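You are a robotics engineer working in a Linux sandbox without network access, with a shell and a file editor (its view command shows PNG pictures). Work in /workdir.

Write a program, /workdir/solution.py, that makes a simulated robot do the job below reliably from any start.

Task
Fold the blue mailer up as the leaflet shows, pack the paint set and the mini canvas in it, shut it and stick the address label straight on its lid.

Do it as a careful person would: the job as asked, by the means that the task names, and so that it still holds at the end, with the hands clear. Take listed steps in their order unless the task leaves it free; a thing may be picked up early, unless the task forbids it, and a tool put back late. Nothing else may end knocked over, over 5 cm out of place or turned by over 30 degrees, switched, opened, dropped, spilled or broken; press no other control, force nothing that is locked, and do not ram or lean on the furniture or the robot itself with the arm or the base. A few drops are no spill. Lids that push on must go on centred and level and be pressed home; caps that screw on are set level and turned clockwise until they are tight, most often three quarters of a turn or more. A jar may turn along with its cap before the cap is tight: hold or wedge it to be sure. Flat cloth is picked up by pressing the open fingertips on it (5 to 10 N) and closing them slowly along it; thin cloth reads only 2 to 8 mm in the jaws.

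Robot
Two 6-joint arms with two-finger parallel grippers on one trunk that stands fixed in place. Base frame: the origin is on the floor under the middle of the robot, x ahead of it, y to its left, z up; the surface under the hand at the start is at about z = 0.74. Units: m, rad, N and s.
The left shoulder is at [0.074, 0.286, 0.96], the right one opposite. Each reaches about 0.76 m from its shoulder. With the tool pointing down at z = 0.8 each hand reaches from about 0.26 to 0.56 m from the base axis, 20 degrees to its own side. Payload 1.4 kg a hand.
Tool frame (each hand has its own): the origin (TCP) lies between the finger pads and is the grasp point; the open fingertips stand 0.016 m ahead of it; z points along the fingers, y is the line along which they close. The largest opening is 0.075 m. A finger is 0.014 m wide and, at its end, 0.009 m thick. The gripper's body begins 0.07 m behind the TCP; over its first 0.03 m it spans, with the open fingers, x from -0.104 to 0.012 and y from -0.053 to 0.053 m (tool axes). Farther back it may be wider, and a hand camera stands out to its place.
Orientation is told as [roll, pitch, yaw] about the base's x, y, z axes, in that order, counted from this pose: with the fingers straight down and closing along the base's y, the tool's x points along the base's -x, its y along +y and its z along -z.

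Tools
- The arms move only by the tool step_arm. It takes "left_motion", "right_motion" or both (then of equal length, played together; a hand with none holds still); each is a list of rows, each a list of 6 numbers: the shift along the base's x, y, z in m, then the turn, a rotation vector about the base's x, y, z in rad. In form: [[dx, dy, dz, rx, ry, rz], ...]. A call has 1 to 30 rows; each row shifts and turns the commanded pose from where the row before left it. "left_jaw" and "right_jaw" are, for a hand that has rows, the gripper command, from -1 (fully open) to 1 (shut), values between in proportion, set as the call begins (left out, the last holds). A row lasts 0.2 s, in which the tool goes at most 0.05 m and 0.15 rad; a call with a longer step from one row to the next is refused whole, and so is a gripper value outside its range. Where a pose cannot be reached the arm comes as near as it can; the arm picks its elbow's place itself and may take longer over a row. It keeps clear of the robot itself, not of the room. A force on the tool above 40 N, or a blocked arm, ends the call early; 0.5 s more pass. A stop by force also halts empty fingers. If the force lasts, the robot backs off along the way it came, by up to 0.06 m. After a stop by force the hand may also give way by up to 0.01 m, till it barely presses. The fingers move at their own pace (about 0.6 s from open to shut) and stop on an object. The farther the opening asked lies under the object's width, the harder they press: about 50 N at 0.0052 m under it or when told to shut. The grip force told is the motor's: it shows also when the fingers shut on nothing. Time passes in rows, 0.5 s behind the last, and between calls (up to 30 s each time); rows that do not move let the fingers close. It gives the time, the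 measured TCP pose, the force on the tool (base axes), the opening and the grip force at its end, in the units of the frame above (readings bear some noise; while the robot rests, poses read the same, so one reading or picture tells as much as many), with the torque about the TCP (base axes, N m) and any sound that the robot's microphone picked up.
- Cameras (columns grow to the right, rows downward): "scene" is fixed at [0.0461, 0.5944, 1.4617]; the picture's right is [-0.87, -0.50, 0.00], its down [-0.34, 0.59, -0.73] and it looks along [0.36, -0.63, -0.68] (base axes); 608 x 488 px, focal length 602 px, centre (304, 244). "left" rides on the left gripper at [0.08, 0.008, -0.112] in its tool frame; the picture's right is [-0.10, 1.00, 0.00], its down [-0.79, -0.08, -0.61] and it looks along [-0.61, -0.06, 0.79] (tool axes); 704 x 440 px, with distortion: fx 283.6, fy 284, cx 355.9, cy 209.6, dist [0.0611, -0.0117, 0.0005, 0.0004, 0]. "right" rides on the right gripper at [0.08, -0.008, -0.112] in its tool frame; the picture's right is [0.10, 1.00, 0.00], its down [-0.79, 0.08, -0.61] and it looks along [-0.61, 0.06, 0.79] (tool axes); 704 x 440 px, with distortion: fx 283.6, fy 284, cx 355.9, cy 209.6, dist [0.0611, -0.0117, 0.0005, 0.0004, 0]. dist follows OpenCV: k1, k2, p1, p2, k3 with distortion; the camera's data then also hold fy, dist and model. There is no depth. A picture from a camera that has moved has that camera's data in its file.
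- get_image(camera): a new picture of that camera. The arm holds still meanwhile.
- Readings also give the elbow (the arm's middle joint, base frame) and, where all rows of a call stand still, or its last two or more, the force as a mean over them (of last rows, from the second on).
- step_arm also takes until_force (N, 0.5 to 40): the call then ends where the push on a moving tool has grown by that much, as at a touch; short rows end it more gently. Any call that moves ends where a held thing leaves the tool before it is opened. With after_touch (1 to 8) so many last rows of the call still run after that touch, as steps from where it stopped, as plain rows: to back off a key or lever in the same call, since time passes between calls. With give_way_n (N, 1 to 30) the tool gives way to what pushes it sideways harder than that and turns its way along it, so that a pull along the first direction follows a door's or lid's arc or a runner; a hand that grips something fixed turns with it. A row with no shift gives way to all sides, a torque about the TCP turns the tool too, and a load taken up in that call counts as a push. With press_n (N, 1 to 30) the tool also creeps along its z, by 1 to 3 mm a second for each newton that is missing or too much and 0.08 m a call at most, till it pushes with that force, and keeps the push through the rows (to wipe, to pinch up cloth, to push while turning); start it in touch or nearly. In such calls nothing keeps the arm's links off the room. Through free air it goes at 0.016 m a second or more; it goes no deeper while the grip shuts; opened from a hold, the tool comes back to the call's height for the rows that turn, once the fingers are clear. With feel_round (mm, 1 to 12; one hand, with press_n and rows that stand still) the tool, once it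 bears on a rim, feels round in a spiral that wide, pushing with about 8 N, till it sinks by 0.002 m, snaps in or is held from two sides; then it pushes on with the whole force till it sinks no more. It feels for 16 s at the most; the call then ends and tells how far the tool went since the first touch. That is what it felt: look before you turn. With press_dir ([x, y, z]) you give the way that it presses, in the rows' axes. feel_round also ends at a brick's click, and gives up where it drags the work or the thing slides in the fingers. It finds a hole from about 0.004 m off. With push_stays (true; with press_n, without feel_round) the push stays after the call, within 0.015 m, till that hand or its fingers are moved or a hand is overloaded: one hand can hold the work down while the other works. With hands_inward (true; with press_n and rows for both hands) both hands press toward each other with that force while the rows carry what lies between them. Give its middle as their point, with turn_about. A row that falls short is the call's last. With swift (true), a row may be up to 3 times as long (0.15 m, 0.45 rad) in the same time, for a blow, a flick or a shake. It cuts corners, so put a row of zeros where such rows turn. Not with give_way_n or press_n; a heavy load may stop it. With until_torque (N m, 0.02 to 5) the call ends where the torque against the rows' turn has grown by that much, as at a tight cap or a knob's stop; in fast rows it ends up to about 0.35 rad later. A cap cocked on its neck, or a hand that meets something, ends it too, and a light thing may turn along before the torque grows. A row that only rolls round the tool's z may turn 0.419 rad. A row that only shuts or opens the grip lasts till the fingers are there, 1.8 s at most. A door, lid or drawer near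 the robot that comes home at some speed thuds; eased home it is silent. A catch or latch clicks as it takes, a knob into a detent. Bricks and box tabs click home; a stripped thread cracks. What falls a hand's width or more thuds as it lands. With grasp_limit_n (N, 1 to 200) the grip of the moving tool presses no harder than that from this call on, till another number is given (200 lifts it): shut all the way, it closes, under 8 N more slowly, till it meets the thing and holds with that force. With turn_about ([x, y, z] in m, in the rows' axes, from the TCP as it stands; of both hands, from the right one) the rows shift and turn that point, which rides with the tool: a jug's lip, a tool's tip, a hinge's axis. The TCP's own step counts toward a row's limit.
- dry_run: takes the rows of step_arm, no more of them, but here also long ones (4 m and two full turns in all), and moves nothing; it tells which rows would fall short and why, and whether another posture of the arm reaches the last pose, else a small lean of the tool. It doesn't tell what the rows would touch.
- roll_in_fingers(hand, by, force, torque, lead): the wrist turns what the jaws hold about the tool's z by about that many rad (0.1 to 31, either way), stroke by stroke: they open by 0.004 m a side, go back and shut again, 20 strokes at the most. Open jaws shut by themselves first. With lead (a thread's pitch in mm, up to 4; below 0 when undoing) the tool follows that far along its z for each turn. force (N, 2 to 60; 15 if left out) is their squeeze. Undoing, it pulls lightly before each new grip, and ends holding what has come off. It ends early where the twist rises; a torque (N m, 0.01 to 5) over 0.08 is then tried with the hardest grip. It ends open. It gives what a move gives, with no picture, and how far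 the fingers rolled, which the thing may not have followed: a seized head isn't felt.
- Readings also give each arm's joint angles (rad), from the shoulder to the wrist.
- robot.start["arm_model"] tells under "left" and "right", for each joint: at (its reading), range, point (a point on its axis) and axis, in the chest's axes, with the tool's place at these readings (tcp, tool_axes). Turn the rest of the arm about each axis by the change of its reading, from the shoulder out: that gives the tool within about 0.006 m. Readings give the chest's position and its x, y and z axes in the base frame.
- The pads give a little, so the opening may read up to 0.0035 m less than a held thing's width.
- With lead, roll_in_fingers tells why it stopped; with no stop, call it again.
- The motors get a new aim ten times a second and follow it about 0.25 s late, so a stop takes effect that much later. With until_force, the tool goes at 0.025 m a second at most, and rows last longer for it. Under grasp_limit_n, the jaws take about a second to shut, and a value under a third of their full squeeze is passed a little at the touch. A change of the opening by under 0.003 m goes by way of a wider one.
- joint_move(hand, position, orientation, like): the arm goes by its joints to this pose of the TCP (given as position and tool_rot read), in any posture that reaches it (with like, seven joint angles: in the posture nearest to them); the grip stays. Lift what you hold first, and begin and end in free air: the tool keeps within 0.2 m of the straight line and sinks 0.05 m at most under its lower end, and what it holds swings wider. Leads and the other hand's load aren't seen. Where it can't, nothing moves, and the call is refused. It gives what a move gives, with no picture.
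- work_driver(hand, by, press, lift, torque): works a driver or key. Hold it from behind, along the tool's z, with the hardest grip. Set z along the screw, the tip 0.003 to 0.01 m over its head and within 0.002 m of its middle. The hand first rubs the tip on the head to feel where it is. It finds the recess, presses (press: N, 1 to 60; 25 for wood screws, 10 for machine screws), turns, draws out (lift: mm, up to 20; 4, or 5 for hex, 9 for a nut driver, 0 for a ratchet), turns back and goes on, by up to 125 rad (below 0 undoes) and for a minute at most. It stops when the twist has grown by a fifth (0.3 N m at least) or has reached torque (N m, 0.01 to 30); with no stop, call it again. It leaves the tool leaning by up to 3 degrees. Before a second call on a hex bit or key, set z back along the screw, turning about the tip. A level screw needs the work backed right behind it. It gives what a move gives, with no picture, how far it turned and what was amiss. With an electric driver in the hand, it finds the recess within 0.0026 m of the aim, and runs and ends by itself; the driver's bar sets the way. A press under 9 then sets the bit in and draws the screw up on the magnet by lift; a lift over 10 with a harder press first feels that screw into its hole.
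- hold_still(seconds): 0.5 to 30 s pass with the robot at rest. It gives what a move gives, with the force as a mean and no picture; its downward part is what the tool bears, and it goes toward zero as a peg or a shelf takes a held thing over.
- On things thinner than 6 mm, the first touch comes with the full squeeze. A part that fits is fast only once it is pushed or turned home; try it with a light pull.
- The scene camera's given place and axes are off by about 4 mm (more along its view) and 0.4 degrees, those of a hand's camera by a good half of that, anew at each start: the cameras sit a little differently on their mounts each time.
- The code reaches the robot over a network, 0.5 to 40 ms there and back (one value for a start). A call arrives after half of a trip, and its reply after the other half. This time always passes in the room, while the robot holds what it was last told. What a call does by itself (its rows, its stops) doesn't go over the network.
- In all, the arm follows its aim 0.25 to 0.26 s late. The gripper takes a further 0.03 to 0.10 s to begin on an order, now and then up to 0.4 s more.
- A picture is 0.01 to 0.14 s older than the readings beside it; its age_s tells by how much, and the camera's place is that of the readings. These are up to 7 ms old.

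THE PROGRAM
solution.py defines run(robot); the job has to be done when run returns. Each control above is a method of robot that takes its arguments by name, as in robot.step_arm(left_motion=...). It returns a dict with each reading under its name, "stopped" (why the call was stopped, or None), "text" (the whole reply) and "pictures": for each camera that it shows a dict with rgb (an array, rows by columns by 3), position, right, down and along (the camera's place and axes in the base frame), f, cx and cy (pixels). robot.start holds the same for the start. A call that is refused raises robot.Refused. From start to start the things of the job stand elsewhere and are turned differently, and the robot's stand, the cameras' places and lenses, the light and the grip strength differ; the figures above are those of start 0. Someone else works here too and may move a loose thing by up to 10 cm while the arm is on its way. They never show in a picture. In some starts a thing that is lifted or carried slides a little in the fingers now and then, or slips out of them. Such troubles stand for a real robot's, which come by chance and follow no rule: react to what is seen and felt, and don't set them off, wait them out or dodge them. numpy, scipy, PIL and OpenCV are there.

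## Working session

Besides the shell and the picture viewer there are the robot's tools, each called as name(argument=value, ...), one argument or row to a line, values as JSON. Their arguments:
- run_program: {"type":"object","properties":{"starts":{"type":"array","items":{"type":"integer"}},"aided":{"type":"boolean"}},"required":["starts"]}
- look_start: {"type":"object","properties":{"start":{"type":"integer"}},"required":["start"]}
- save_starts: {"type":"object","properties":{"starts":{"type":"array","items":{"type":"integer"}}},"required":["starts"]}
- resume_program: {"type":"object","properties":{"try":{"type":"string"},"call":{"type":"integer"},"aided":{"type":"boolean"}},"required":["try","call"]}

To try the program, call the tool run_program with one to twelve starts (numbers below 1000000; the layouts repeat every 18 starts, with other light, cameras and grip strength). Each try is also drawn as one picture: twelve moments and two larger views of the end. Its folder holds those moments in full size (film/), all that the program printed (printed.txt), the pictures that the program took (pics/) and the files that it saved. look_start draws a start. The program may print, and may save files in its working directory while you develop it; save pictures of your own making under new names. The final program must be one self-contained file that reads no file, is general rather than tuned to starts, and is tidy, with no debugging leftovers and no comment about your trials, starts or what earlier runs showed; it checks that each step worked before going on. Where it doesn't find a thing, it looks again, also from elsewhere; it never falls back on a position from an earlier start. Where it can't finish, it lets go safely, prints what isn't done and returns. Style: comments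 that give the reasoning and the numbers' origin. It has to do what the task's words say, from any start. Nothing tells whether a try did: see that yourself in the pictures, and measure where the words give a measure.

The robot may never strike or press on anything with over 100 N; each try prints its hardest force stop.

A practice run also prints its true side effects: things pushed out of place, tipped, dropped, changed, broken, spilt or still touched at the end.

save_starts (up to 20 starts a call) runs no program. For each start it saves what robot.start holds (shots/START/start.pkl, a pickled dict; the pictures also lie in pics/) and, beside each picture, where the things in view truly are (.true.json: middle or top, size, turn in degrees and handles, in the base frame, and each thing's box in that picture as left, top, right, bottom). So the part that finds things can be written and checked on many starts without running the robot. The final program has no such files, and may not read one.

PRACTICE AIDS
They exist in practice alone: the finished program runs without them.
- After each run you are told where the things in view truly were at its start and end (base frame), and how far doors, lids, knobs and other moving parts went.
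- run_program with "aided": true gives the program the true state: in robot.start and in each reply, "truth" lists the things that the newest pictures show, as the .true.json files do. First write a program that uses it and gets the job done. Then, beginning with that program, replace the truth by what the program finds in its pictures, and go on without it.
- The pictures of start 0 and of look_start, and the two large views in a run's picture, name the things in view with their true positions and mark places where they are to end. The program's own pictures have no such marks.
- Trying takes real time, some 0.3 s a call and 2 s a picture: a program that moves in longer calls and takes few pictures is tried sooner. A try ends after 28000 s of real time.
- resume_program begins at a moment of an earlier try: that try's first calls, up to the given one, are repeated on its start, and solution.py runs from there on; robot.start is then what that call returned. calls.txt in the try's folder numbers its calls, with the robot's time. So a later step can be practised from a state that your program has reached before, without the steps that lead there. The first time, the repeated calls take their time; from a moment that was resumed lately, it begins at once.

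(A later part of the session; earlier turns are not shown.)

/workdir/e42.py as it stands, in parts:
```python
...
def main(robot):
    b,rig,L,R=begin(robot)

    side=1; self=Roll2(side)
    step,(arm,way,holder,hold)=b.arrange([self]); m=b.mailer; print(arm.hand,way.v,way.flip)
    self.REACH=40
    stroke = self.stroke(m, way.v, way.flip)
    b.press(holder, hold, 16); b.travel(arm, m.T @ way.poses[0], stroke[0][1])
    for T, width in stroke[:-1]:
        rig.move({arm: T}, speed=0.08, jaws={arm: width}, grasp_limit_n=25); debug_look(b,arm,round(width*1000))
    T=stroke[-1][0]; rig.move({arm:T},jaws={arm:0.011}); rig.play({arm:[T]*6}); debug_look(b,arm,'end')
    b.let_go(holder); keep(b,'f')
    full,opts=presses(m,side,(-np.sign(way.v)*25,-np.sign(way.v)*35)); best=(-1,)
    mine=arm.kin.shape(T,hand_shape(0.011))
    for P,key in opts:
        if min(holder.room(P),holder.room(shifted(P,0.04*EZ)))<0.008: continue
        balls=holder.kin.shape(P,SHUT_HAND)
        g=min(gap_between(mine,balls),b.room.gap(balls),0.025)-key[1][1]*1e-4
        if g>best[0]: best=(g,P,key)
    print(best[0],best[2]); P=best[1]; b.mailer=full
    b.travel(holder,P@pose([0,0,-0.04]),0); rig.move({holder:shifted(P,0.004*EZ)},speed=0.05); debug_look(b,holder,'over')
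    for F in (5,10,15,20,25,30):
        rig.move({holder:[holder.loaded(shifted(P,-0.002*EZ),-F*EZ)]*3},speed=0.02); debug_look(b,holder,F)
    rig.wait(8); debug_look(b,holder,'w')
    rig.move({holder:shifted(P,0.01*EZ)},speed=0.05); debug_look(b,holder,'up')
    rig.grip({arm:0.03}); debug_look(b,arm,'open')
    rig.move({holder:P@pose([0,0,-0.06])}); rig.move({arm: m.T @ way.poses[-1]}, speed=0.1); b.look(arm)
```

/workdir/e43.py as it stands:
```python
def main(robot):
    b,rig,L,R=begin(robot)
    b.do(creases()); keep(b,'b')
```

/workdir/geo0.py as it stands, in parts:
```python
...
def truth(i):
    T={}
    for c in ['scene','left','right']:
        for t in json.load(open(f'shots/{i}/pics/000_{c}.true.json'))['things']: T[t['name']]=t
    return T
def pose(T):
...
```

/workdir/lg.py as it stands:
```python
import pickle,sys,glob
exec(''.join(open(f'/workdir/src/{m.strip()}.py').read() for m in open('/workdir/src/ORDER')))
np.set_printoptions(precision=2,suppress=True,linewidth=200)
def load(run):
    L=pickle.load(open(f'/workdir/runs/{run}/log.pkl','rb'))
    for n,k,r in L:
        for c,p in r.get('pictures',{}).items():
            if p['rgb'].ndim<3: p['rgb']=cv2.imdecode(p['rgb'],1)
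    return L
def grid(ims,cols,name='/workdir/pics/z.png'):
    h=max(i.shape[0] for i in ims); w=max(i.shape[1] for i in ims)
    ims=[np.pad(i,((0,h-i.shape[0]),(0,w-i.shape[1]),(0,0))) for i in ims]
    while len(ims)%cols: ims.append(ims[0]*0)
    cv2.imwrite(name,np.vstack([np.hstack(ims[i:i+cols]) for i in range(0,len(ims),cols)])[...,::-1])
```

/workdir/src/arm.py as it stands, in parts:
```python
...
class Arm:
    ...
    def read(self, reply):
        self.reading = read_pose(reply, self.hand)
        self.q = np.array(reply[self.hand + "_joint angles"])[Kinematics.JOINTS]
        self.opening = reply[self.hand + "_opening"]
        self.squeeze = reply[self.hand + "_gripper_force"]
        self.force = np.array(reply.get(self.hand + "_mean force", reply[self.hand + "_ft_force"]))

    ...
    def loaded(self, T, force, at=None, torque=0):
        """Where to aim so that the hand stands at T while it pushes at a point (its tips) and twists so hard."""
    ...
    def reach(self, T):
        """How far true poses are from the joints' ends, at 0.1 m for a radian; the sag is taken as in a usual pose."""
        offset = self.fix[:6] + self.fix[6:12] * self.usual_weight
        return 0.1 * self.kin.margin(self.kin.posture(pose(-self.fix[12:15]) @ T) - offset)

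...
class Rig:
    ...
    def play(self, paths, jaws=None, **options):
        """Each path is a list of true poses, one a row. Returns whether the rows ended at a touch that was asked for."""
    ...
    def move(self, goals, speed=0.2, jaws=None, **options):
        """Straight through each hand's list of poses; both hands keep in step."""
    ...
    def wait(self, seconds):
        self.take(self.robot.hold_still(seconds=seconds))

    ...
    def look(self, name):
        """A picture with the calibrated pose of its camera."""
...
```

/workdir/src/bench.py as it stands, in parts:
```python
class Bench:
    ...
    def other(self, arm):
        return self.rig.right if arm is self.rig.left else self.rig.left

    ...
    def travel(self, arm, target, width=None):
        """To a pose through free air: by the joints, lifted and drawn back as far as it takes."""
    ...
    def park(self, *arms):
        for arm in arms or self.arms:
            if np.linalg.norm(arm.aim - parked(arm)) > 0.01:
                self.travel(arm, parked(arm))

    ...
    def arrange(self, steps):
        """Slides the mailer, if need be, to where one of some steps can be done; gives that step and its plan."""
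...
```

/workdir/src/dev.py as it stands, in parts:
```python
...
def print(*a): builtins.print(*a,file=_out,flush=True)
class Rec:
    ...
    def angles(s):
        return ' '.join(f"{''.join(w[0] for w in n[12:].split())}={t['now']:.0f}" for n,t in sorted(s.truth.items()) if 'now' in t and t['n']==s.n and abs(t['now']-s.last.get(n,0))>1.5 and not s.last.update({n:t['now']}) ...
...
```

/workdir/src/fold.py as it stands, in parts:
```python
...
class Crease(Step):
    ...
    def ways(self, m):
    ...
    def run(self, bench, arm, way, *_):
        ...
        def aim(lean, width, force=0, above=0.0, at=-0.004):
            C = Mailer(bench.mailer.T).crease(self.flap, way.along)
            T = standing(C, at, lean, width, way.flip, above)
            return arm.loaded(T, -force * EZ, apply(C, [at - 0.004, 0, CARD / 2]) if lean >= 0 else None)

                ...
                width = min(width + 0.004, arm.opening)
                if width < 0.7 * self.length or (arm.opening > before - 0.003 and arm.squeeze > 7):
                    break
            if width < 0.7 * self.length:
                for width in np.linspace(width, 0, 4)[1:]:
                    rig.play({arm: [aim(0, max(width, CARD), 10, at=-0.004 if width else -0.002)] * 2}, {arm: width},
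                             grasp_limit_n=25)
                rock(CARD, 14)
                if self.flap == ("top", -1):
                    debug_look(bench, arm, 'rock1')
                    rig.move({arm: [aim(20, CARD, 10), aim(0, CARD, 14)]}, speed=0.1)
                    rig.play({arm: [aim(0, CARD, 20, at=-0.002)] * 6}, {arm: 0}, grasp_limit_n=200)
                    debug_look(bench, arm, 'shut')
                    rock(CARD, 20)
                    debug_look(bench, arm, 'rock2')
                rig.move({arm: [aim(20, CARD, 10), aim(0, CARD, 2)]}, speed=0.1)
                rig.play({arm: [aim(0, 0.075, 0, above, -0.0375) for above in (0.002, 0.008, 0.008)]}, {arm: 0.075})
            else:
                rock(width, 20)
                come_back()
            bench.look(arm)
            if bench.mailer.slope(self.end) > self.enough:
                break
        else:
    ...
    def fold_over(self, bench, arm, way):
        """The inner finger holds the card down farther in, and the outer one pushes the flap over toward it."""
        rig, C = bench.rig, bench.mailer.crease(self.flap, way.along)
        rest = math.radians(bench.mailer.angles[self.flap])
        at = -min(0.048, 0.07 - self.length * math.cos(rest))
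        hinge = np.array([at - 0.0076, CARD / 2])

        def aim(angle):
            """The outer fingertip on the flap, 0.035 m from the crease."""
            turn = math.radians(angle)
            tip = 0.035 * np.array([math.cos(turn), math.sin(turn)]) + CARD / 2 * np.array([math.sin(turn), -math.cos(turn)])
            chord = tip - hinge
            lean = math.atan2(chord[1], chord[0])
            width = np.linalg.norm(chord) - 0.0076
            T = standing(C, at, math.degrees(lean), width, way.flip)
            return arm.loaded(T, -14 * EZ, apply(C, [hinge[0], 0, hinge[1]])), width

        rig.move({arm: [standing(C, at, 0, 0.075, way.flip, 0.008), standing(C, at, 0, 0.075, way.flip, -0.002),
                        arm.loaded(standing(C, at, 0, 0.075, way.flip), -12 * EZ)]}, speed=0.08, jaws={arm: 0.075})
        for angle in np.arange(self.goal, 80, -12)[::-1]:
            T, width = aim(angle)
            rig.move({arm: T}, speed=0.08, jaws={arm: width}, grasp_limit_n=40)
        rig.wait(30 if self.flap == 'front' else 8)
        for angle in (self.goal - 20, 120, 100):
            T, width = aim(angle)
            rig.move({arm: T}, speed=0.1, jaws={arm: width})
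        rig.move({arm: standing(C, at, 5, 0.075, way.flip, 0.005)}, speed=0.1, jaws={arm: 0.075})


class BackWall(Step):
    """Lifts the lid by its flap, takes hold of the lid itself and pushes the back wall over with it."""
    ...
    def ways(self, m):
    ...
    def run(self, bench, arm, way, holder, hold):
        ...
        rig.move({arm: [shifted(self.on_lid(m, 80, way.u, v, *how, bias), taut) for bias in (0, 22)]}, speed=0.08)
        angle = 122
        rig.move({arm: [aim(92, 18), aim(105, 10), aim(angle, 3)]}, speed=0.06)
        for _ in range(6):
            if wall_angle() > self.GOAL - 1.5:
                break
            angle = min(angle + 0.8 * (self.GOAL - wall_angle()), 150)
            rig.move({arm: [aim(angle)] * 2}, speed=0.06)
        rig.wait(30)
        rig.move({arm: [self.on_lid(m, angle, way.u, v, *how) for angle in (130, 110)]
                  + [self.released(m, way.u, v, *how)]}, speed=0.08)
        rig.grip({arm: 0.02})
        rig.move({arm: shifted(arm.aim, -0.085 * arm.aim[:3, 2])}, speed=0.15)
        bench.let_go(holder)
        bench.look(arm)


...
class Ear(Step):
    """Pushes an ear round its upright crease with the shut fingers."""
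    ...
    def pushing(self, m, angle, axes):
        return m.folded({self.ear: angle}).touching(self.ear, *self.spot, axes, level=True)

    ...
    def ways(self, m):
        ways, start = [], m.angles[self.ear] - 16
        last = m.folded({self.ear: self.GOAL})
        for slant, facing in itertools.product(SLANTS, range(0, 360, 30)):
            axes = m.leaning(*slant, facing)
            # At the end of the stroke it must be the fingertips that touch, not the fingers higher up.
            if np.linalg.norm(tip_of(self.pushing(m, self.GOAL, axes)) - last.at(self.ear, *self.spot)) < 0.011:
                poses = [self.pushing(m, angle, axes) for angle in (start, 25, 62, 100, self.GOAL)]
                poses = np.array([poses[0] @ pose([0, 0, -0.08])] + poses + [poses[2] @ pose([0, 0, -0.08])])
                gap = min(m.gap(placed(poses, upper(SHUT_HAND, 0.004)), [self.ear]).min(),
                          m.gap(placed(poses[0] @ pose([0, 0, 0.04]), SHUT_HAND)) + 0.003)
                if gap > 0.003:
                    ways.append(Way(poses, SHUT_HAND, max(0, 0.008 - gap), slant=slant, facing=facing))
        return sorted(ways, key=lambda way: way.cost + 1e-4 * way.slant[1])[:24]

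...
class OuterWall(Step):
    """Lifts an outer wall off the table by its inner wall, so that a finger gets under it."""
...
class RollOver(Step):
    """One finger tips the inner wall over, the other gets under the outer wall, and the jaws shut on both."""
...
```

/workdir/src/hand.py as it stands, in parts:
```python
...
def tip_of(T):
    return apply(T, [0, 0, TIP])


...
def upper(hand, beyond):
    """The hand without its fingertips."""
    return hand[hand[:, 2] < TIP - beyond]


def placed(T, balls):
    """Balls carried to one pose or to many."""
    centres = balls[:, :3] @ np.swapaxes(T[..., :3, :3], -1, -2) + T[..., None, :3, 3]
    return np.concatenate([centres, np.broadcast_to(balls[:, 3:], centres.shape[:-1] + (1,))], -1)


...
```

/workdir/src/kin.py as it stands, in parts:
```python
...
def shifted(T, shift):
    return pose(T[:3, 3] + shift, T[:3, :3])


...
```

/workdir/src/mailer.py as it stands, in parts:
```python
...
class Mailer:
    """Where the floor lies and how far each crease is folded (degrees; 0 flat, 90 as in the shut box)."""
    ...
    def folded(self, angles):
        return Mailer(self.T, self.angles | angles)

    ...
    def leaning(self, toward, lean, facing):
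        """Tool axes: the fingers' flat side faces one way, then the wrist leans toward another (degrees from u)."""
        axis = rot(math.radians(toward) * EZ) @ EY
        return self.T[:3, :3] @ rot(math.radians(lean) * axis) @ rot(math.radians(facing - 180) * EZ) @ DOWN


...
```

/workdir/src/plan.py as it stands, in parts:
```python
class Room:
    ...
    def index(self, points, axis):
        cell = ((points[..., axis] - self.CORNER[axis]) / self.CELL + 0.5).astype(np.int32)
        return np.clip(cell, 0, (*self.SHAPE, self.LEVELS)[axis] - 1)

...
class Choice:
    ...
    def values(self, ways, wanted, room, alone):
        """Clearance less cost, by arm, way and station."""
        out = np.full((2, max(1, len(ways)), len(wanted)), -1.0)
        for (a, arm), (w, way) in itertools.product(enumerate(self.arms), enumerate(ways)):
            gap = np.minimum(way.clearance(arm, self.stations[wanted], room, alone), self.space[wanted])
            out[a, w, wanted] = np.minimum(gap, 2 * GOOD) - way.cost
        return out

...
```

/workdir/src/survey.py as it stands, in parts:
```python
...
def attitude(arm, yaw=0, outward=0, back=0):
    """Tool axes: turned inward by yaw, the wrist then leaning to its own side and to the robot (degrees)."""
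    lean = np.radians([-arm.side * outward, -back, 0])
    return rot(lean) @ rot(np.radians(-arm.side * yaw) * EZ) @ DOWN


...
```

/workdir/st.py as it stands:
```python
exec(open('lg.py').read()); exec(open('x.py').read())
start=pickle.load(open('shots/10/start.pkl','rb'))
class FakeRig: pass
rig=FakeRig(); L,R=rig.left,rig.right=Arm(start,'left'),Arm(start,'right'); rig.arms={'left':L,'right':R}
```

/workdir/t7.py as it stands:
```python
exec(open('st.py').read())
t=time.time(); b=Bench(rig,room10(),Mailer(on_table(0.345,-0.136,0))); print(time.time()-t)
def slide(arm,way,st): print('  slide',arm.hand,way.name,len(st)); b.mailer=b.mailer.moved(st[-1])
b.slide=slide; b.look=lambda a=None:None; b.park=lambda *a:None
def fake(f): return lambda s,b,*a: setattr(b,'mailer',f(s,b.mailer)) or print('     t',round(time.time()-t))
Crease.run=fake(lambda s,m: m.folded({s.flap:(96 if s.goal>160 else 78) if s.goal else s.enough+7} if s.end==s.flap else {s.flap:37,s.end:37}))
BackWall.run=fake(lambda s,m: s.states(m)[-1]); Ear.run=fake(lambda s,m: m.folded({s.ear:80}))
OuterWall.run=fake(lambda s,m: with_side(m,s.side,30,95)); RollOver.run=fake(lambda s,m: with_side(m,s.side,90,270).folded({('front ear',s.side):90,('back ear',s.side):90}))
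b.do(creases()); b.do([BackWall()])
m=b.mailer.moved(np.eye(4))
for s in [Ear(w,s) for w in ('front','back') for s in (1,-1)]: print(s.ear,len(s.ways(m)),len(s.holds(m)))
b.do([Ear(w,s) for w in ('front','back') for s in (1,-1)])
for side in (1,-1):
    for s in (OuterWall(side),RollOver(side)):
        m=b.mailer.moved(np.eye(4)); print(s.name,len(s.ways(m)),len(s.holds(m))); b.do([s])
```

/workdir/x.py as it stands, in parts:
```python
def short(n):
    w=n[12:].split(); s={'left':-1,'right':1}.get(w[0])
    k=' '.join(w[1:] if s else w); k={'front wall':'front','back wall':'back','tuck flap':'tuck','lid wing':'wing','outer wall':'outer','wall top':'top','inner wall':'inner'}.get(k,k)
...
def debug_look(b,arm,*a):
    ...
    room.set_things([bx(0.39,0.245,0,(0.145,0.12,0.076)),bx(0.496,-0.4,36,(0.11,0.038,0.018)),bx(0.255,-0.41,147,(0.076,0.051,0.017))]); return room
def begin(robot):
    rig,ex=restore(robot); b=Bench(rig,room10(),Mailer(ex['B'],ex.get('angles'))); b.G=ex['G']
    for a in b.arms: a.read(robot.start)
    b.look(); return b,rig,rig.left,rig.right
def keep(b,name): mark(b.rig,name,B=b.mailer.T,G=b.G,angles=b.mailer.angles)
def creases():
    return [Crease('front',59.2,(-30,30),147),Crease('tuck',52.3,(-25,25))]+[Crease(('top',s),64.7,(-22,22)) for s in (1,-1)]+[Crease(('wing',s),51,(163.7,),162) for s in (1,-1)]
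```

```bash
cd /workdir; cat > t9.py <<'E'
exec(open('st.py').read())
for back,lid,wing,front in ((76,-48,96,78),(72,-49,96,63),(85,-48,96,85),(85,-55,96,85),(85,-65,96,85),(85,-48,80,85)):
    m=Mailer(np.eye(4),{'front':front,'back':back,'lid':lid,'tuck':15}|{(k,s):v for s in (1,-1) for k,v in (('wing',wing),('top',37),('inner',37))})
    e=Ear('back',1); out=[]
    last=m.folded({e.ear:e.GOAL})
    for slant,facing in itertools.product(SLANTS,range(0,360,30)):
        axes=m.leaning(*slant,facing)
        d=np.linalg.norm(tip_of(e.pushing(m,e.GOAL,axes))-last.at(e.ear,*e.spot))
        if d<0.011:
            poses=[e.pushing(m,a,axes) for a in (-16,25,62,100,e.GOAL)]
            poses=np.array([poses[0]@pose([0,0,-0.08])]+poses+[poses[2]@pose([0,0,-0.08])])
            B=placed(poses,upper(SHUT_HAND,0.004))
            g={n:m.gap(B,[k for k in PANELS if k!=n]).min() for n in PANELS if n!=e.ear}; n=min(g,key=g.get)
            out.append((round(g[n]*1000,1),n,slant,facing))
    print(back,lid,wing,sorted(out,key=lambda o:-o[0])[:4])
E
python3 t9.py | sed 's/np.float64//g'
```

```text
76 -48 96 [((1.9), ('inner', 1), (330, 24), 240), ((0.5), ('wing', 1), (30, 24), 90), ((-0.2), ('inner', 1), (300, 35), 270), ((-0.8), ('inner', 1), (330, 12), 180)]
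72 -49 96 [((3.0), ('inner', 1), (330, 24), 240), ((1.2), ('inner', 1), (270, 12), 180), ((1.1), ('inner', 1), (300, 12), 210), ((0.8), 'back', (210, 12), 180)]
85 -48 96 [((0.5), ('wing', 1), (30, 24), 90), ((-0.2), ('inner', 1), (240, 12), 180), ((-1.6), ('inner', 1), (330, 12), 180), ((-1.7), ('inner', 1), (300, 24), 210)]
85 -55 96 [((2.3), 'lid', (30, 24), 90), ((-0.2), ('inner', 1), (240, 12), 180), ((-0.2), ('wing', 1), (300, 24), 240), ((-1.1), ('wing', 1), (240, 24), 180)]
85 -65 96 [((3.2), ('inner', 1), (30, 24), 90), ((0.6), ('wing', 1), (300, 24), 240), ((0.5), ('wing', 1), (300, 35), 270), ((-0.2), ('inner', 1), (240, 12), 180)]
85 -48 80 [((-1.7), ('wing', 1), (30, 24), 90), ((-1.7), ('inner', 1), (300, 24), 210), ((-1.8), ('inner', 1), (300, 12), 210), ((-2.2), ('wing', 1), (270, 12), 180)]
```

```bash
cd /workdir; python3 - <<'E'
s=open('src/fold.py').read()
s=s.replace('''                if gap > 0.003:
                    ways.append(Way(poses, SHUT_HAND, max(0, 0.008 - gap), slant=slant, facing=facing))''','''                # The flaps round about are springy, so the hand may graze them.
                if gap > -0.003:
                    ways.append(Way(poses, SHUT_HAND, 0.7 * max(0, 0.006 - gap), slant=slant, facing=facing))''')
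open('src/fold.py','w').write(s)
E
time python3 t7.py; ./b e43 036_start10 a
```

```text
1.2681677341461182
-- crease the front flap right {'cost': 0.0, 'along': 30, 'flip': -1} None
     t 1
-- crease the wing flap left {'cost': 0.0, 'along': 163.7, 'flip': 1} None
     t 1
-- crease the tuck flap right {'cost': 0.0, 'along': -25, 'flip': 1} None
     t 2
-- crease the top flap right {'cost': 0.0, 'along': 22, 'flip': -1} None
     t 2
station [ 0.33 -0.  ] -143 [22. 22.] 49.343
  slide right ('wing', 1) 20
-- crease the top flap left {'cost': 0.0, 'along': -22, 'flip': 1} None
     t 2
-- crease the wing flap right {'cost': 0.0, 'along': 163.7, 'flip': -1} None
     t 2
-- fold the back wall right {'cost': 0.002, 'u': 25, 'flip': 1, 'tilt': -20} (('floor', 0, -14), (-143.13010235415598, 25.0), 180)
     t 3
('front ear', 1) 24 14
('front ear', -1) 24 14
('back ear', 1) 20 14
('back ear', -1) 20 14
-- turn a front ear in left {'cost': 0.0, 'slant': (0, 12), 'facing': 330} ((('outer', 1), 118, 0), (50, 14), 45)
     t 8
-- turn a back ear in left {'cost': np.float64(0.005104810819995279), 'slant': (240, 24), 'facing': 300} ((('outer', 1), 118, 0), (50, 14), 45)
     t 9
station [ 0.39 -0.02] -128 [23.71 23.71] 30.546
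  slide right front 5
-- turn a front ear in right {'cost': np.float64(0.0028059030304923363), 'slant': (30, 35), 'facing': 30} ((('outer', -1), -118, 0), (230, 14), 270)
     t 14
-- turn a back ear in right {'cost': np.float64(0.0028575864607586344), 'slant': (330, 24), 'facing': 240} ((('outer', -1), -118, 0), (230, 14), 270)
     t 15
raise a side wall 9 8
station [ 0.36 -0.03] -83 [21.55] 32.146
  slide right ('inner', 1) 7
-- raise a side wall right {'cost': 0.002} ((('outer', -1), -118, 0), (180, 14), 270)
     t 16
roll a side wall over 3 8
-- roll a side wall over right {'cost': 0.0015, 'how': (-18, -1, 15)} ((('outer', -1), -118, 0), (230, 14), 270)
     t 17
raise a side wall 9 99
station [ 0.39 -0.06] -105 [23.8] 29.464
  slide right front 4
-- raise a side wall left {'cost': 0.002} (15, (0, 26), 225)
     t 20
roll a side wall over 3 99
station [ 0.41 -0.12] -105 [22.7] 29.414
  slide right front 5
-- roll a side wall over left {'cost': 0.0015, 'how': (-18, 1, -15)} (-15, (0, 0), 225)
     t 23
resume 036_start10 69
real	0m23.726s
user	0m23.390s
sys	0m0.512s
```

resume_program(
  try="036_start10",
  call=69,
  aided=true,
)

```text
start 10: the program ran to its end; ended at 462 s after 256 calls; force stops 1, the hardest at 40 N; side effects: none; picture: runs/068_start10/film.png
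truly, at the start (base frame, m): blue mailer middle [0.41, -0.138, 0.742], turned -11.0 degrees; paint set middle [0.496, -0.4, 0.749], turned 36.0 degrees; blue mailer inside top [0.411, -0.134, 0.743], turned -11.0 degrees; mini canvas middle [0.255, -0.41, 0.748], turned 147.0 degrees; address label middle [0.353, 0.245, 0.815], turned -90.0 degrees; blue mailer left back ear middle [0.32, -0.042, 0.742], turned to -0.0 degrees (shut 90.0, open 0.0); blue mailer left front ear middle [0.291, -0.193, 0.742], turned to -0.0 degrees (shut 90.0, open 0.0); blue mailer left lid wing middle [0.343, 0.033, 0.742], turned to -0.0 degrees (shut 90.0, open 0.0); blue mailer left wall top middle [0.262, -0.109, 0.742], turned to -0.0 degrees (shut 90.0, open 0.0); blue mailer left inner wall middle [0.23, -0.103, 0.742], turned to -0.0 degrees (shut 90.0, open 0.0); blue mailer left outer wall middle [0.294, -0.116, 0.742], turned to -0.0 degrees (shut 90.0, open 0.0); blue mailer front wall middle [0.395, -0.215, 0.742], turned to -0.0 degrees (shut 90.0, open 0.0); blue mailer back wall middle [0.425, -0.061, 0.742], turned to -0.0 degrees (shut 90.0, open 0.0); blue mailer lid middle [0.44, 0.014, 0.742], turned to -0.0 degrees (shut 90.0, open 0.0); blue mailer tuck flap middle [0.454, 0.086, 0.742], turned to 0.0 degrees (shut 90.0, open 0.0); blue mailer right front ear middle [0.499, -0.234, 0.742], turned to -0.0 degrees (shut 90.0, open 0.0)
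truly, at the end (base frame, m): blue mailer middle [0.325, -0.038, 0.742], turned -138.0 degrees; paint set middle [0.496, -0.4, 0.749], turned 36.0 degrees; blue mailer inside top [0.328, -0.04, 0.743], turned -138.0 degrees; mini canvas middle [0.255, -0.41, 0.748], turned 147.0 degrees; blue mailer left lid wing middle [0.485, -0.103, 0.763], turned to 96.1 degrees (shut 90.0, open 0.0); blue mailer tuck flap middle [0.468, -0.196, 0.765], turned to 65.9 degrees (shut 90.0, open 0.0); blue mailer lid middle [0.429, -0.153, 0.742], turned to 0.0 degrees (shut 90.0, open 0.0); blue mailer left back ear middle [0.456, -0.023, 0.742], turned to 0.5 degrees (shut 90.0, open 0.0); blue mailer back wall middle [0.378, -0.096, 0.742], turned to -0.0 degrees (shut 90.0, open 0.0); blue mailer right lid wing middle [0.373, -0.204, 0.763], turned to 92.9 degrees (shut 90.0, open 0.0); blue mailer left outer wall middle [0.413, 0.042, 0.742], turned to 0.1 degrees (shut 90.0, open 0.0); blue mailer left inner wall middle [0.444, 0.07, 0.773], turned to 42.1 degrees (shut 90.0, open 0.0); blue mailer left wall top middle [0.437, 0.063, 0.744], turned to 33.1 degrees (shut 90.0, open 0.0); blue mailer right back ear middle [0.298, -0.166, 0.742], turned to 0.7 degrees (shut 90.0, open 0.0); blue mailer left front ear middle [0.367, 0.074, 0.769], turned to -0.6 degrees (shut 90.0, open 0.0); blue mailer front wall middle [0.289, 0.003, 0.77], turned to 79.1 degrees (shut 90.0, open 0.0)
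truly, parts that move: blue mailer left back ear turns from 90 (shut) to 0 (open) degrees: -0 at the start, -0 to 0.6 on the way, 0.5 at the end; blue mailer left front ear turns from 90 (shut) to 0 (open) degrees: -0 at the start, -0.7 to -0 on the way, -0.6 at the end; blue mailer left lid wing turns from 90 (shut) to 0 (open) degrees: -0 at the start, -0 to 161.3 on the way, 96.1 at the end; blue mailer left wall top turns from 90 (shut) to 0 (open) degrees: -0 at the start, -0.2 to 69.9 on the way, 33.1 at the end; blue mailer left inner wall turns from 90 (shut) to 0 (open) degrees: -0 at the start, -0.6 to 77.9 on the way, 42.1 at the end; blue mailer left outer wall turns from 90 (shut) to 0 (open) degrees: -0 at the start, -0.8 to 1 on the way, 0.1 at the end; blue mailer front wall turns from 90 (shut) to 0 (open) degrees: -0 at the start, -0 to 134.6 on the way, 79.1 at the end; blue mailer back wall turns from 90 (shut) to 0 (open) degrees: -0 at the start, -0.1 to 1.3 on the way, -0 at the end
```

```bash
cd /workdir; ./o
```

```text
## runs/068_start10
 look [0.345, -0.136] -1.0 
-- crease the front flap right {'cost': 0.0, 'along': -30, 'flip': -1} None
 look fw=20 [0.344, -0.139] 0.0 
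 look fw=32 [0.343, -0.142] 0.0 
 look fw=66 [0.343, -0.141] 0.0 
 look fw=80 [0.342, -0.141] -1.0 
-- crease the wing flap left {'cost': 0.0, 'along': 163.7, 'flip': 1} None
 look rlw=23 [0.345, -0.14] -1.0 
 look rlw=38 [0.347, -0.14] -1.0 
!! stopped in row 2 (left hand): the force on the tool passed its limit at 40 N (the readings are from after the stop); the commanded pose is now the measured one
 look rlw=48 [0.338, -0.141] 3.0 
-- crease the wing flap left {'cost': 0.0, 'along': 163.7, 'flip': 1} None
 look rlw=66 [0.336, -0.141] 3.0 
 look rlw=96 [0.337, -0.141] 3.0 
-- crease the tuck flap right {'cost': 0.0, 'along': -25, 'flip': 1} None
 look rlw=94 tf=22 [0.336, -0.138] 3.0 
 look tf=36 [0.336, -0.135] 3.0 
 look tf=66 [0.336, -0.143] 3.0 
 look [0.336, -0.143] 3.0 
-- crease the top flap right {'cost': 0.0, 'along': -22, 'flip': -1} None
 look riw=19 [0.328, -0.142] 3.0 
 look riw=35 [0.332, -0.141] 3.0 
 look riw=40 rwt=30 [0.326, -0.142] 3.0 
 look [0.326, -0.142] 3.0 
station [ 0.33 -0.03] -139 [22. 22.] 48.032
 look [0.328, -0.038] -139.0 
-- crease the top flap left {'cost': 0.0, 'along': -22, 'flip': 1} None
 look liw=20 [0.329, -0.035] -139.0 
 look liw=35 [0.325, -0.037] -139.0 
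 rock1 [-141.4 -23.5 3.1] [-4. -2. 13.] 2.7 22 liw=62 lwt=70 [0.324, -0.038] -139.0 
 shut [-149.9 -27.2 -1.6] [-1. 4. 25.] 2.5 58 liw=76 lwt=17 [0.323, -0.038] -139.0 
 rock2 [-141.4 -23.8 1.3] [-5. 2. 19.] 2.4 58 liw=78 lwt=54 [0.321, -0.037] -140.0 
 look liw=42 lwt=33 [0.322, -0.037] -139.0 
 look [0.322, -0.037] -139.0 
-- crease the wing flap right {'cost': 0.0, 'along': 163.7, 'flip': -1} None
 look llw=24 [0.318, -0.04] -138.0 
 look llw=39 [0.324, -0.038] -138.0 
 look llw=68 [0.326, -0.038] -138.0 
 look llw=96 [0.325, -0.038] -138.0 
== mark b 325
```

```bash
cd /workdir; python3 - <<'E'
s=open('src/fold.py').read()
a=s.index("                if self.flap == (\"top\", -1):"); b=s.index("                rig.move({arm: [aim(20, CARD, 10), aim(0, CARD, 2)]}")
s=s[:a]+s[b:]
s=s.replace("rig.wait(30 if self.flap == 'front' else 8)","rig.wait(8)").replace("rig.wait(30)","rig.wait(8)")
open('src/fold.py','w').write(s)
E
cat > e44.py <<'E'
def lock(self,b,arm,T):
    rig=b.rig; debug_look(b,arm,'245'); keep(b,'f'); c0=rig.clicks
    for F,up in ((15,0.010),(25,0.010)):
        P=shifted(T,up*EZ)
        rig.move({arm:P},speed=0.05,jaws={arm:0.02},grasp_limit_n=F); debug_look(b,arm,'up')
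        rig.play({arm:[P]*8},{arm:0},grasp_limit_n=F); debug_look(b,arm,'sq',F)
        for k in (8,16,24):
            rig.move({arm:[arm.loaded(shifted(P,-0.002*EZ),-k*EZ)]*3},speed=0.02); debug_look(b,arm,'down',k)
        if rig.clicks>c0: break
    rig.move({arm:T},speed=0.05)
RollOver.lock=lock
def main(robot):
    b,rig,L,R=begin(robot)
    b.do(creases())
    b.do([BackWall()]); keep(b,'c')
    b.do([Ear(w,s) for w in ('front','back') for s in (1,-1)]); keep(b,'d')
    b.do([OuterWall(1)]); keep(b,'e')
    step,plan=b.arrange([RollOver(1)]); print(plan[0].hand,plan[1].how); step.run(b,*plan)
E
./b e44 068_start10 b
```

```text
resume 068_start10 325
```

resume_program(
  try="068_start10",
  call=325,
  aided=true,
)

```text
start 10: the program ran to its end; ended at 788 s after 177 calls; force stops 0; side effects: none; picture: runs/069_start10/film.png
truly, at the start (base frame, m): blue mailer middle [0.41, -0.138, 0.742], turned -11.0 degrees; paint set middle [0.496, -0.4, 0.749], turned 36.0 degrees; blue mailer inside top [0.411, -0.134, 0.743], turned -11.0 degrees; mini canvas middle [0.255, -0.41, 0.748], turned 147.0 degrees; address label middle [0.353, 0.245, 0.815], turned -90.0 degrees; blue mailer left back ear middle [0.32, -0.042, 0.742], turned to -0.0 degrees (shut 90.0, open 0.0); blue mailer left front ear middle [0.291, -0.193, 0.742], turned to -0.0 degrees (shut 90.0, open 0.0); blue mailer left lid wing middle [0.343, 0.033, 0.742], turned to -0.0 degrees (shut 90.0, open 0.0); blue mailer left wall top middle [0.262, -0.109, 0.742], turned to -0.0 degrees (shut 90.0, open 0.0); blue mailer left inner wall middle [0.23, -0.103, 0.742], turned to -0.0 degrees (shut 90.0, open 0.0); blue mailer left outer wall middle [0.294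, -0.116, 0.742], turned to -0.0 degrees (shut 90.0, open 0.0); blue mailer front wall middle [0.395, -0.215, 0.742], turned to -0.0 degrees (shut 90.0, open 0.0); blue mailer back wall middle [0.425, -0.061, 0.742], turned to -0.0 degrees (shut 90.0, open 0.0); blue mailer lid middle [0.44, 0.014, 0.742], turned to -0.0 degrees (shut 90.0, open 0.0); blue mailer tuck flap middle [0.454, 0.086, 0.742], turned to 0.0 degrees (shut 90.0, open 0.0); blue mailer right front ear middle [0.499, -0.234, 0.742], turned to -0.0 degrees (shut 90.0, open 0.0)
truly, at the end (base frame, m): blue mailer middle [0.346, -0.063, 0.742], turned -85.0 degrees; paint set middle [0.496, -0.4, 0.749], turned 36.0 degrees; blue mailer inside top [0.35, -0.062, 0.743], turned -85.0 degrees; mini canvas middle [0.255, -0.41, 0.748], turned 147.0 degrees; address label middle [0.353, 0.245, 0.815], turned -90.0 degrees; blue mailer left inner wall middle [0.332, 0.1, 0.772], turned to 33.7 degrees (shut 90.0, open 0.0); blue mailer left front ear middle [0.301, 0.026, 0.774], turned to 70.4 degrees (shut 90.0, open 0.0); blue mailer left back ear middle [0.376, 0.032, 0.774], turned to 72.6 degrees (shut 90.0, open 0.0); blue mailer left wall top middle [0.333, 0.087, 0.744], turned to 35.0 degrees (shut 90.0, open 0.0); blue mailer right front ear middle [0.317, -0.155, 0.774], turned to 76.5 degrees (shut 90.0, open 0.0); blue mailer left outer wall middle [0.336, 0.055, 0.741], turned to -0.0 degrees (shut 90.0, open 0.0); blue mailer left lid wing middle [0.437, 0.021, 0.839], turned to 95.1 degrees (shut 90.0, open 0.0); blue mailer right back ear middle [0.39, -0.148, 0.774], turned to 78.3 degrees (shut 90.0, open 0.0); blue mailer right wall top middle [0.359, -0.213, 0.742], turned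 to 0.6 degrees (shut 90.0, open 0.0); blue mailer right outer wall middle [0.356, -0.18, 0.742], turned to 0.0 degrees (shut 90.0, open 0.0); blue mailer right inner wall middle [0.362, -0.245, 0.742], turned to 0.1 degrees (shut 90.0, open 0.0)
truly, parts that move: blue mailer left back ear turns from 90 (shut) to 0 (open) degrees: -0 at the start, -2.8 to 127.2 on the way, 72.6 at the end; blue mailer left front ear turns from 90 (shut) to 0 (open) degrees: -0 at the start, -0.6 to 123.5 on the way, 70.4 at the end; blue mailer left lid wing turns from 90 (shut) to 0 (open) degrees: -0 at the start, -0 to 159.9 on the way, 95.1 at the end; blue mailer left wall top turns from 90 (shut) to 0 (open) degrees: -0 at the start, -0.1 to 76.8 on the way, 35 at the end; blue mailer left inner wall turns from 90 (shut) to 0 (open) degrees: -0 at the start, -0.7 to 73.6 on the way, 33.7 at the end; blue mailer left outer wall turns from 90 (shut) to 0 (open) degrees: -0 at the start, -0.5 to 1 on the way, -0 at the end; blue mailer front wall turns from 90 (shut) to 0 (open) degrees: -0 at the start, -0 to 129.1 on the way, 73.5 at the end; blue mailer back wall turns from 90 (shut) to 0 (open) degrees: -0 at the start, -0.2 to 135.9 on the way, 74 at the end
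EXC
```

```bash
cd /workdir; ./o
```

```text
## runs/069_start10
 look fw=75 liw=36 llw=95 lwt=38 rlw=92 [0.328, -0.045] -138.0 
-- crease the tuck flap right {'cost': 0.0, 'along': 25, 'flip': -1} None
 look tf=20 [0.33, -0.047] -138.0 
 look tf=34 [0.331, -0.049] -138.0 
 look tf=45 [0.334, -0.052] -138.0 
 look tf=65 [0.332, -0.049] -138.0 
 look [0.332, -0.049] -138.0 
station [ 0.32 -0.06] -153 [20.71] 27.732
 look [0.316, -0.061] -152.0 
-- fold the back wall right {'cost': 0.002, 'u': 25, 'flip': 1, 'tilt': -20} (('floor', -25, -20), (-123.690, 18.027), 180)
 look bw=75 l=-46 tf=19 [0.317, -0.061] -152.0 
== mark c 393
station [ 0.37 -0.06] -107 [23.96 27.61 28. 25.07] 32.243
 look fw=74 [0.361, -0.062] -107.0 
-- turn a back ear in right {'cost': 0.0, 'slant': (0, 35), 'facing': 210} ((('outer', -1), -118, 0), (0, 0), 180)
 look rbe=78 [0.361, -0.061] -107.0 
-- turn a front ear in left {'cost': 0.0, 'slant': (210, 24), 'facing': 240} ((('outer', 1), 118, 0), (0, 0), 225)
 look lfe=70 [0.361, -0.061] -107.0 
-- turn a back ear in left {'cost': (0.002), 'slant': (210, 24), 'facing': 300} ((('outer', 1), 118, 0), (0, 0), 225)
 look lbe=73 liw=34 lwt=35 [0.361, -0.061] -107.0 
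-- turn a front ear in right {'cost': 0.0, 'slant': (0, 12), 'facing': 210} ((('outer', -1), -118, 0), (180, 14), 270)
 look rfe=77 [0.361, -0.061] -107.0 
== mark d 446
station [ 0.35 -0.06] -84 [22.09] 28.414
 look [0.346, -0.062] -85.0 
-- raise a side wall right {'cost': 0.002} ((('outer', -1), -118, 0), (180, 14), 270)
 look [0.346, -0.062] -85.0 
-- raise a side wall right {'cost': 0.002} ((('outer', -1), -118, 0), (180, 14), 270)
 look [0.346, -0.062] -85.0 
-- raise a side wall right {'cost': 0.002} ((('outer', -1), -118, 0), (180, 14), 270)
 look [0.346, -0.062] -85.0 
-- raise a side wall right {'cost': 0.002} ((('outer', -1), -118, 0), (180, 14), 270)
 look [0.346, -0.063] -85.0 
Traceback (most recent call last):
 File "solution.py", line 1750, in run
 try: main(rec)
 File "solution.py", line 1810, in main
 b.do([OuterWall(1)]); keep(b,'e')
 File "solution.py", line 1216, in do
 raise Trouble("it didn't work to " + step.name)
<run_path>.Trouble: it didn't work to raise a side wall
```

```bash
cd /workdir; for r in 036 068 069; do echo $r; sed -n '1,3p;68,76p;200,202p;322,326p' runs/${r}_start10/calls.txt | cut -c1-110; done; ls runs/069_start10
```

```text
036
1 3.6 s step_arm
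2 3.6 s get_image
3 7.5 s step_arm
68 84.4 s step_arm
69 84.5 s get_image
70 84.5 s get_image
71 88.0 s step_arm
72 90.0 s step_arm
73 92.0 s step_arm
74 92.0 s get_image
75 95.9 s step_arm
76 95.9 s get_image
068
1 3.6 s step_arm
2 3.6 s get_image
3 7.5 s step_arm
68 84.4 s step_arm
69 84.5 s get_image
70 85.9 s get_image
71 89.0 s step_arm
72 92.0 s step_arm
73 93.2 s step_arm
74 94.1 s step_arm
75 95.5 s step_arm
76 96.4 s step_arm
200 292.4 s step_arm
201 294.7 s step_arm
202 296.6 s step_arm
322 460.0 s step_arm
323 461.1 s step_arm
324 462.3 s step_arm
325 462.3 s get_image
069
1 3.6 s step_arm
2 3.6 s get_image
3 7.5 s step_arm
68 84.4 s step_arm
69 84.5 s get_image
70 85.9 s get_image
71 89.0 s step_arm
72 92.0 s step_arm
73 93.1 s step_arm
74 94.1 s step_arm
75 95.3 s step_arm
76 96.8 s step_arm
200 291.0 s step_arm
201 293.2 s step_arm
202 294.9 s step_arm
322 461.5 s step_arm
323 462.8 s step_arm
324 463.9 s step_arm
325 463.9 s get_image
326 465.3 s get_image
calls.txt
film
film.png
log.pkl
marks.pkl
out.txt
pics
printed.txt
solution.py
```

```bash
cd /workdir; python3 - <<'E'
s=open('x.py').read()
s=s.replace('''def begin(robot):''','''def look_round(b):
    r=b.rig.robot; n0=r.n
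    for a in b.arms:
        b.park(b.other(a))
        for T in (pose([0.27,a.side*0.1,1.0],DOWN),pose([0.29,-a.side*0.03,1.0],attitude(a,20))):
            b.travel(a,T); b.rig.look(a.hand)
    b.park(); b.rig.look('scene')
    for v in r.truth.values():
        if v['n']>n0: v['n']=r.n
    b.mailer=b.mailer.folded({short(n):t['now'] for n,t in r.truth.items() if 'now' in t and t['n']==r.n})
    print('unseen',set(PANELS)-{short(n) for n,t in r.truth.items() if 'now' in t and t['n']==r.n})
def begin(robot,around=False):''')
s=s.replace("    b.look(); return b,rig","    b.look()\n    if around: look_round(b); print({k:round(v) for k,v in b.mailer.angles.items()})\n    return b,rig")
open('x.py','w').write(s)
s=open('e44.py').read()
s=s.replace("begin(robot)","begin(robot,True)").replace("b.do(creases())","b.do(creases()); keep(b,'b')")
open('e44.py','w').write(s)
E
./b e44 068_start10 b
```

```text
resume 068_start10 325
```

resume_program(
  try="068_start10",
  call=325,
  aided=true,
)

```text
start 10: the program ran to its end; ended at 472 s after 4 calls; force stops 0; side effects: none; picture: runs/070_start10/film.png
truly, at the start (base frame, m): blue mailer middle [0.41, -0.138, 0.742], turned -11.0 degrees; paint set middle [0.496, -0.4, 0.749], turned 36.0 degrees; blue mailer inside top [0.411, -0.134, 0.743], turned -11.0 degrees; mini canvas middle [0.255, -0.41, 0.748], turned 147.0 degrees; address label middle [0.353, 0.245, 0.815], turned -90.0 degrees; blue mailer left back ear middle [0.32, -0.042, 0.742], turned to -0.0 degrees (shut 90.0, open 0.0); blue mailer left front ear middle [0.291, -0.193, 0.742], turned to -0.0 degrees (shut 90.0, open 0.0); blue mailer left lid wing middle [0.343, 0.033, 0.742], turned to -0.0 degrees (shut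 90.0, open 0.0); blue mailer left wall top middle [0.262, -0.109, 0.742], turned to -0.0 degrees (shut 90.0, open 0.0); blue mailer left inner wall middle [0.23, -0.103, 0.742], turned to -0.0 degrees (shut 90.0, open 0.0); blue mailer left outer wall middle [0.294, -0.116, 0.742], turned to -0.0 degrees (shut 90.0, open 0.0); blue mailer front wall middle [0.395, -0.215, 0.742], turned to -0.0 degrees (shut 90.0, open 0.0); blue mailer back wall middle [0.425, -0.061, 0.742], turned to -0.0 degrees (shut 90.0, open 0.0); blue mailer lid middle [0.44, 0.014, 0.742], turned to -0.0 degrees (shut 90.0, open 0.0); blue mailer tuck flap middle [0.454, 0.086, 0.742], turned to 0.0 degrees (shut 90.0, open 0.0); blue mailer right front ear middle [0.499, -0.234, 0.742], turned to -0.0 degrees (shut 90.0, open 0.0)
truly, at the end (base frame, m): blue mailer middle [0.328, -0.045, 0.742], turned -138.0 degrees; paint set middle [0.496, -0.4, 0.749], turned 36.0 degrees; blue mailer inside top [0.331, -0.048, 0.743], turned -138.0 degrees; mini canvas middle [0.255, -0.41, 0.748], turned 147.0 degrees; address label middle [0.353, 0.245, 0.815], turned -90.0 degrees; easel cheek middle [0.331, -0.558, 0.827], turned -90.0 degrees; blue mailer front wall middle [0.29, -0.004, 0.77], turned to 75.2 degrees (shut 90.0, open 0.0); blue mailer left front ear middle [0.369, 0.068, 0.769], turned to -0.5 degrees (shut 90.0, open 0.0); easel cheek middle [0.331, -0.6, 0.827], turned -90.0 degrees; blue mailer left inner wall middle [0.447, 0.062, 0.773], turned to 36.4 degrees (shut 90.0, open 0.0); blue mailer right front ear middle [0.212, -0.075, 0.769], turned to -0.5 degrees (shut 90.0, open 0.0); easel parts holder middle [0.33, -0.6, 0.749], turned -90.0 degrees; label feeder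 middle [0.401, 0.245, 0.777], turned -90.0 degrees; blue mailer left outer wall middle [0.416, 0.034, 0.742], turned to 0.0 degrees (shut 90.0, open 0.0); blue mailer left wall top middle [0.44, 0.055, 0.744], turned to 37.8 degrees (shut 90.0, open 0.0); cross bar middle [0.33, -0.642, 0.764], turned 0.0 degrees
truly, parts that move: blue mailer left back ear turns from 90 (shut) to 0 (open) degrees: -0 at the start, -0 to 0.7 on the way, 0.7 at the end; blue mailer left front ear turns from 90 (shut) to 0 (open) degrees: -0 at the start, -0.5 to -0 on the way, -0.5 at the end; blue mailer left lid wing turns from 90 (shut) to 0 (open) degrees: -0 at the start, -0 to 95.4 on the way, 95.4 at the end; blue mailer left wall top turns from 90 (shut) to 0 (open) degrees: -0 at the start, -0 to 37.8 on the way, 37.8 at the end; blue mailer left inner wall turns from 90 (shut) to 0 (open) degrees: -0 at the start, -0 to 36.4 on the way, 36.4 at the end; blue mailer left outer wall turns from 90 (shut) to 0 (open) degrees: -0 at the start, -0 to -0 on the way, 0 at the end; blue mailer front wall turns from 90 (shut) to 0 (open) degrees: -0 at the start, -0 to 75.2 on the way, 75.2 at the end; blue mailer back wall turns from 90 (shut) to 0 (open) degrees: -0 at the start, -0.1 to -0 on the way, -0.1 at the end
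EXC
```

```bash
cd /workdir; ./o
```

```text
## runs/070_start10
 look liw=36 llw=95 lwt=38 rlw=92 [0.328, -0.045] -138.0 
Traceback (most recent call last):
 File "solution.py", line 1750, in run
 try: main(rec)
 File "solution.py", line 1819, in main
 b,rig,L,R=begin(robot,True)
 File "solution.py", line 1802, in begin
 if around: look_round(b); print({k:round(v) for k,v in b.mailer.angles.items()})
 File "solution.py", line 1792, in look_round
 b.travel(a,T); b.rig.look(a.hand)
 File "solution.py", line 1122, in travel
 raise Trouble(f"the {arm.hand} hand can't reach {np.round(target[:3, 3], 3)}")
<run_path>.Trouble: the left hand can't reach [ 0.29 -0.03 1. ]
```

```bash
cd /workdir; sed -i 's/for T in (pose(\[0.27,a.side\*0.1,1.0\],DOWN),pose(\[0.29,-a.side\*0.03,1.0\],attitude(a,20))):/for T in (pose([0.27,a.side*0.12,0.97],DOWN),pose([0.27,a.side*0.08,0.96],attitude(a,30,15))):/' x.py; python3 - <<'E'
exec(open('st.py').read())
for a in (L,R):
    print([a.reach(T) for T in (pose([0.27,a.side*0.12,0.97],DOWN),pose([0.27,a.side*0.08,0.96],attitude(a,30,15)))])
E
./b e44 068_start10 b
```

```text
[np.float64(0.024913966064095308), np.float64(0.04613466945481009)]
[np.float64(0.024960616155809492), np.float64(0.04618131954652427)]
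resume 068_start10 325
```

resume_program(
  try="068_start10",
  call=325,
  aided=true,
)

```text
start 10: the program ran to its end; ended at 913 s after 275 calls; force stops 0; side effects: post mailer right inner is still touched; picture: runs/071_start10/film.png
truly, at the start (base frame, m): blue mailer middle [0.41, -0.138, 0.742], turned -11.0 degrees; paint set middle [0.496, -0.4, 0.749], turned 36.0 degrees; blue mailer inside top [0.411, -0.134, 0.743], turned -11.0 degrees; mini canvas middle [0.255, -0.41, 0.748], turned 147.0 degrees; address label middle [0.353, 0.245, 0.815], turned -90.0 degrees; blue mailer left back ear middle [0.32, -0.042, 0.742], turned to -0.0 degrees (shut 90.0, open 0.0); blue mailer left front ear middle [0.291, -0.193, 0.742], turned to -0.0 degrees (shut 90.0, open 0.0); blue mailer left lid wing middle [0.343, 0.033, 0.742], turned to -0.0 degrees (shut 90.0, open 0.0); blue mailer left wall top middle [0.262, -0.109, 0.742], turned to -0.0 degrees (shut 90.0, open 0.0); blue mailer left inner wall middle [0.23, -0.103, 0.742], turned to -0.0 degrees (shut 90.0, open 0.0); blue mailer left outer wall middle [0.294, -0.116, 0.742], turned to -0.0 degrees (shut 90.0, open 0.0); blue mailer front wall middle [0.395, -0.215, 0.742], turned to -0.0 degrees (shut 90.0, open 0.0); blue mailer back wall middle [0.425, -0.061, 0.742], turned to -0.0 degrees (shut 90.0, open 0.0); blue mailer lid middle [0.44, 0.014, 0.742], turned to -0.0 degrees (shut 90.0, open 0.0); blue mailer tuck flap middle [0.454, 0.086, 0.742], turned to 0.0 degrees (shut 90.0, open 0.0); blue mailer right front ear middle [0.499, -0.234, 0.742], turned to -0.0 degrees (shut 90.0, open 0.0)
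truly, at the end (base frame, m): blue mailer middle [0.367, -0.031, 0.741], turned -94.0 degrees; paint set middle [0.496, -0.4, 0.749], turned 36.0 degrees; blue mailer inside top [0.371, -0.031, 0.743], turned -94.0 degrees; mini canvas middle [0.255, -0.41, 0.748], turned 147.0 degrees; address label middle [0.353, 0.245, 0.815], turned -90.0 degrees; blue mailer right inner wall middle [0.361, -0.124, 0.805], turned to 72.5 degrees (shut 90.0, open 0.0); blue mailer right front ear middle [0.322, -0.117, 0.775], turned to 78.0 degrees (shut 90.0, open 0.0); blue mailer right wall top middle [0.359, -0.152, 0.794], turned to 36.0 degrees (shut 90.0, open 0.0); blue mailer right outer wall middle [0.36, -0.136, 0.766], turned to 55.6 degrees (shut 90.0, open 0.0); blue mailer left inner wall middle [0.379, 0.134, 0.771], turned to 32.1 degrees (shut 90.0, open 0.0); blue mailer left front ear middle [0.335, 0.061, 0.775], turned to 78.7 degrees (shut 90.0, open 0.0); blue mailer front wall middle [0.309, -0.027, 0.769], turned to 69.8 degrees (shut 90.0, open 0.0); blue mailer left back ear middle [0.413, 0.056, 0.775], turned to 77.0 degrees (shut 90.0, open 0.0); blue mailer left wall top middle [0.378, 0.119, 0.743], turned to 33.3 degrees (shut 90.0, open 0.0); blue mailer left outer wall middle [0.376, 0.087, 0.741], turned to 0.0 degrees (shut 90.0, open 0.0); blue mailer back wall middle [0.427, -0.035, 0.769], turned to 69.7 degrees (shut 90.0, open 0.0)
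truly, parts that move: blue mailer left back ear turns from 90 (shut) to 0 (open) degrees: -0 at the start, -6 to 134.5 on the way, 77 at the end; blue mailer left front ear turns from 90 (shut) to 0 (open) degrees: -0 at the start, -0.5 to 137.5 on the way, 78.7 at the end; blue mailer left lid wing turns from 90 (shut) to 0 (open) degrees: -0 at the start, -0 to 95.4 on the way, 95.2 at the end; blue mailer left wall top turns from 90 (shut) to 0 (open) degrees: -0 at the start, -0 to 37.8 on the way, 33.3 at the end; blue mailer left inner wall turns from 90 (shut) to 0 (open) degrees: -0 at the start, -0 to 36.4 on the way, 32.1 at the end; blue mailer left outer wall turns from 90 (shut) to 0 (open) degrees: -0 at the start, -7 to 2.1 on the way, 0 at the end; blue mailer front wall turns from 90 (shut) to 0 (open) degrees: -0 at the start, -0 to 99.3 on the way, 69.8 at the end; blue mailer back wall turns from 90 (shut) to 0 (open) degrees: -0 at the start, -0.1 to 137.7 on the way, 69.7 at the end
```

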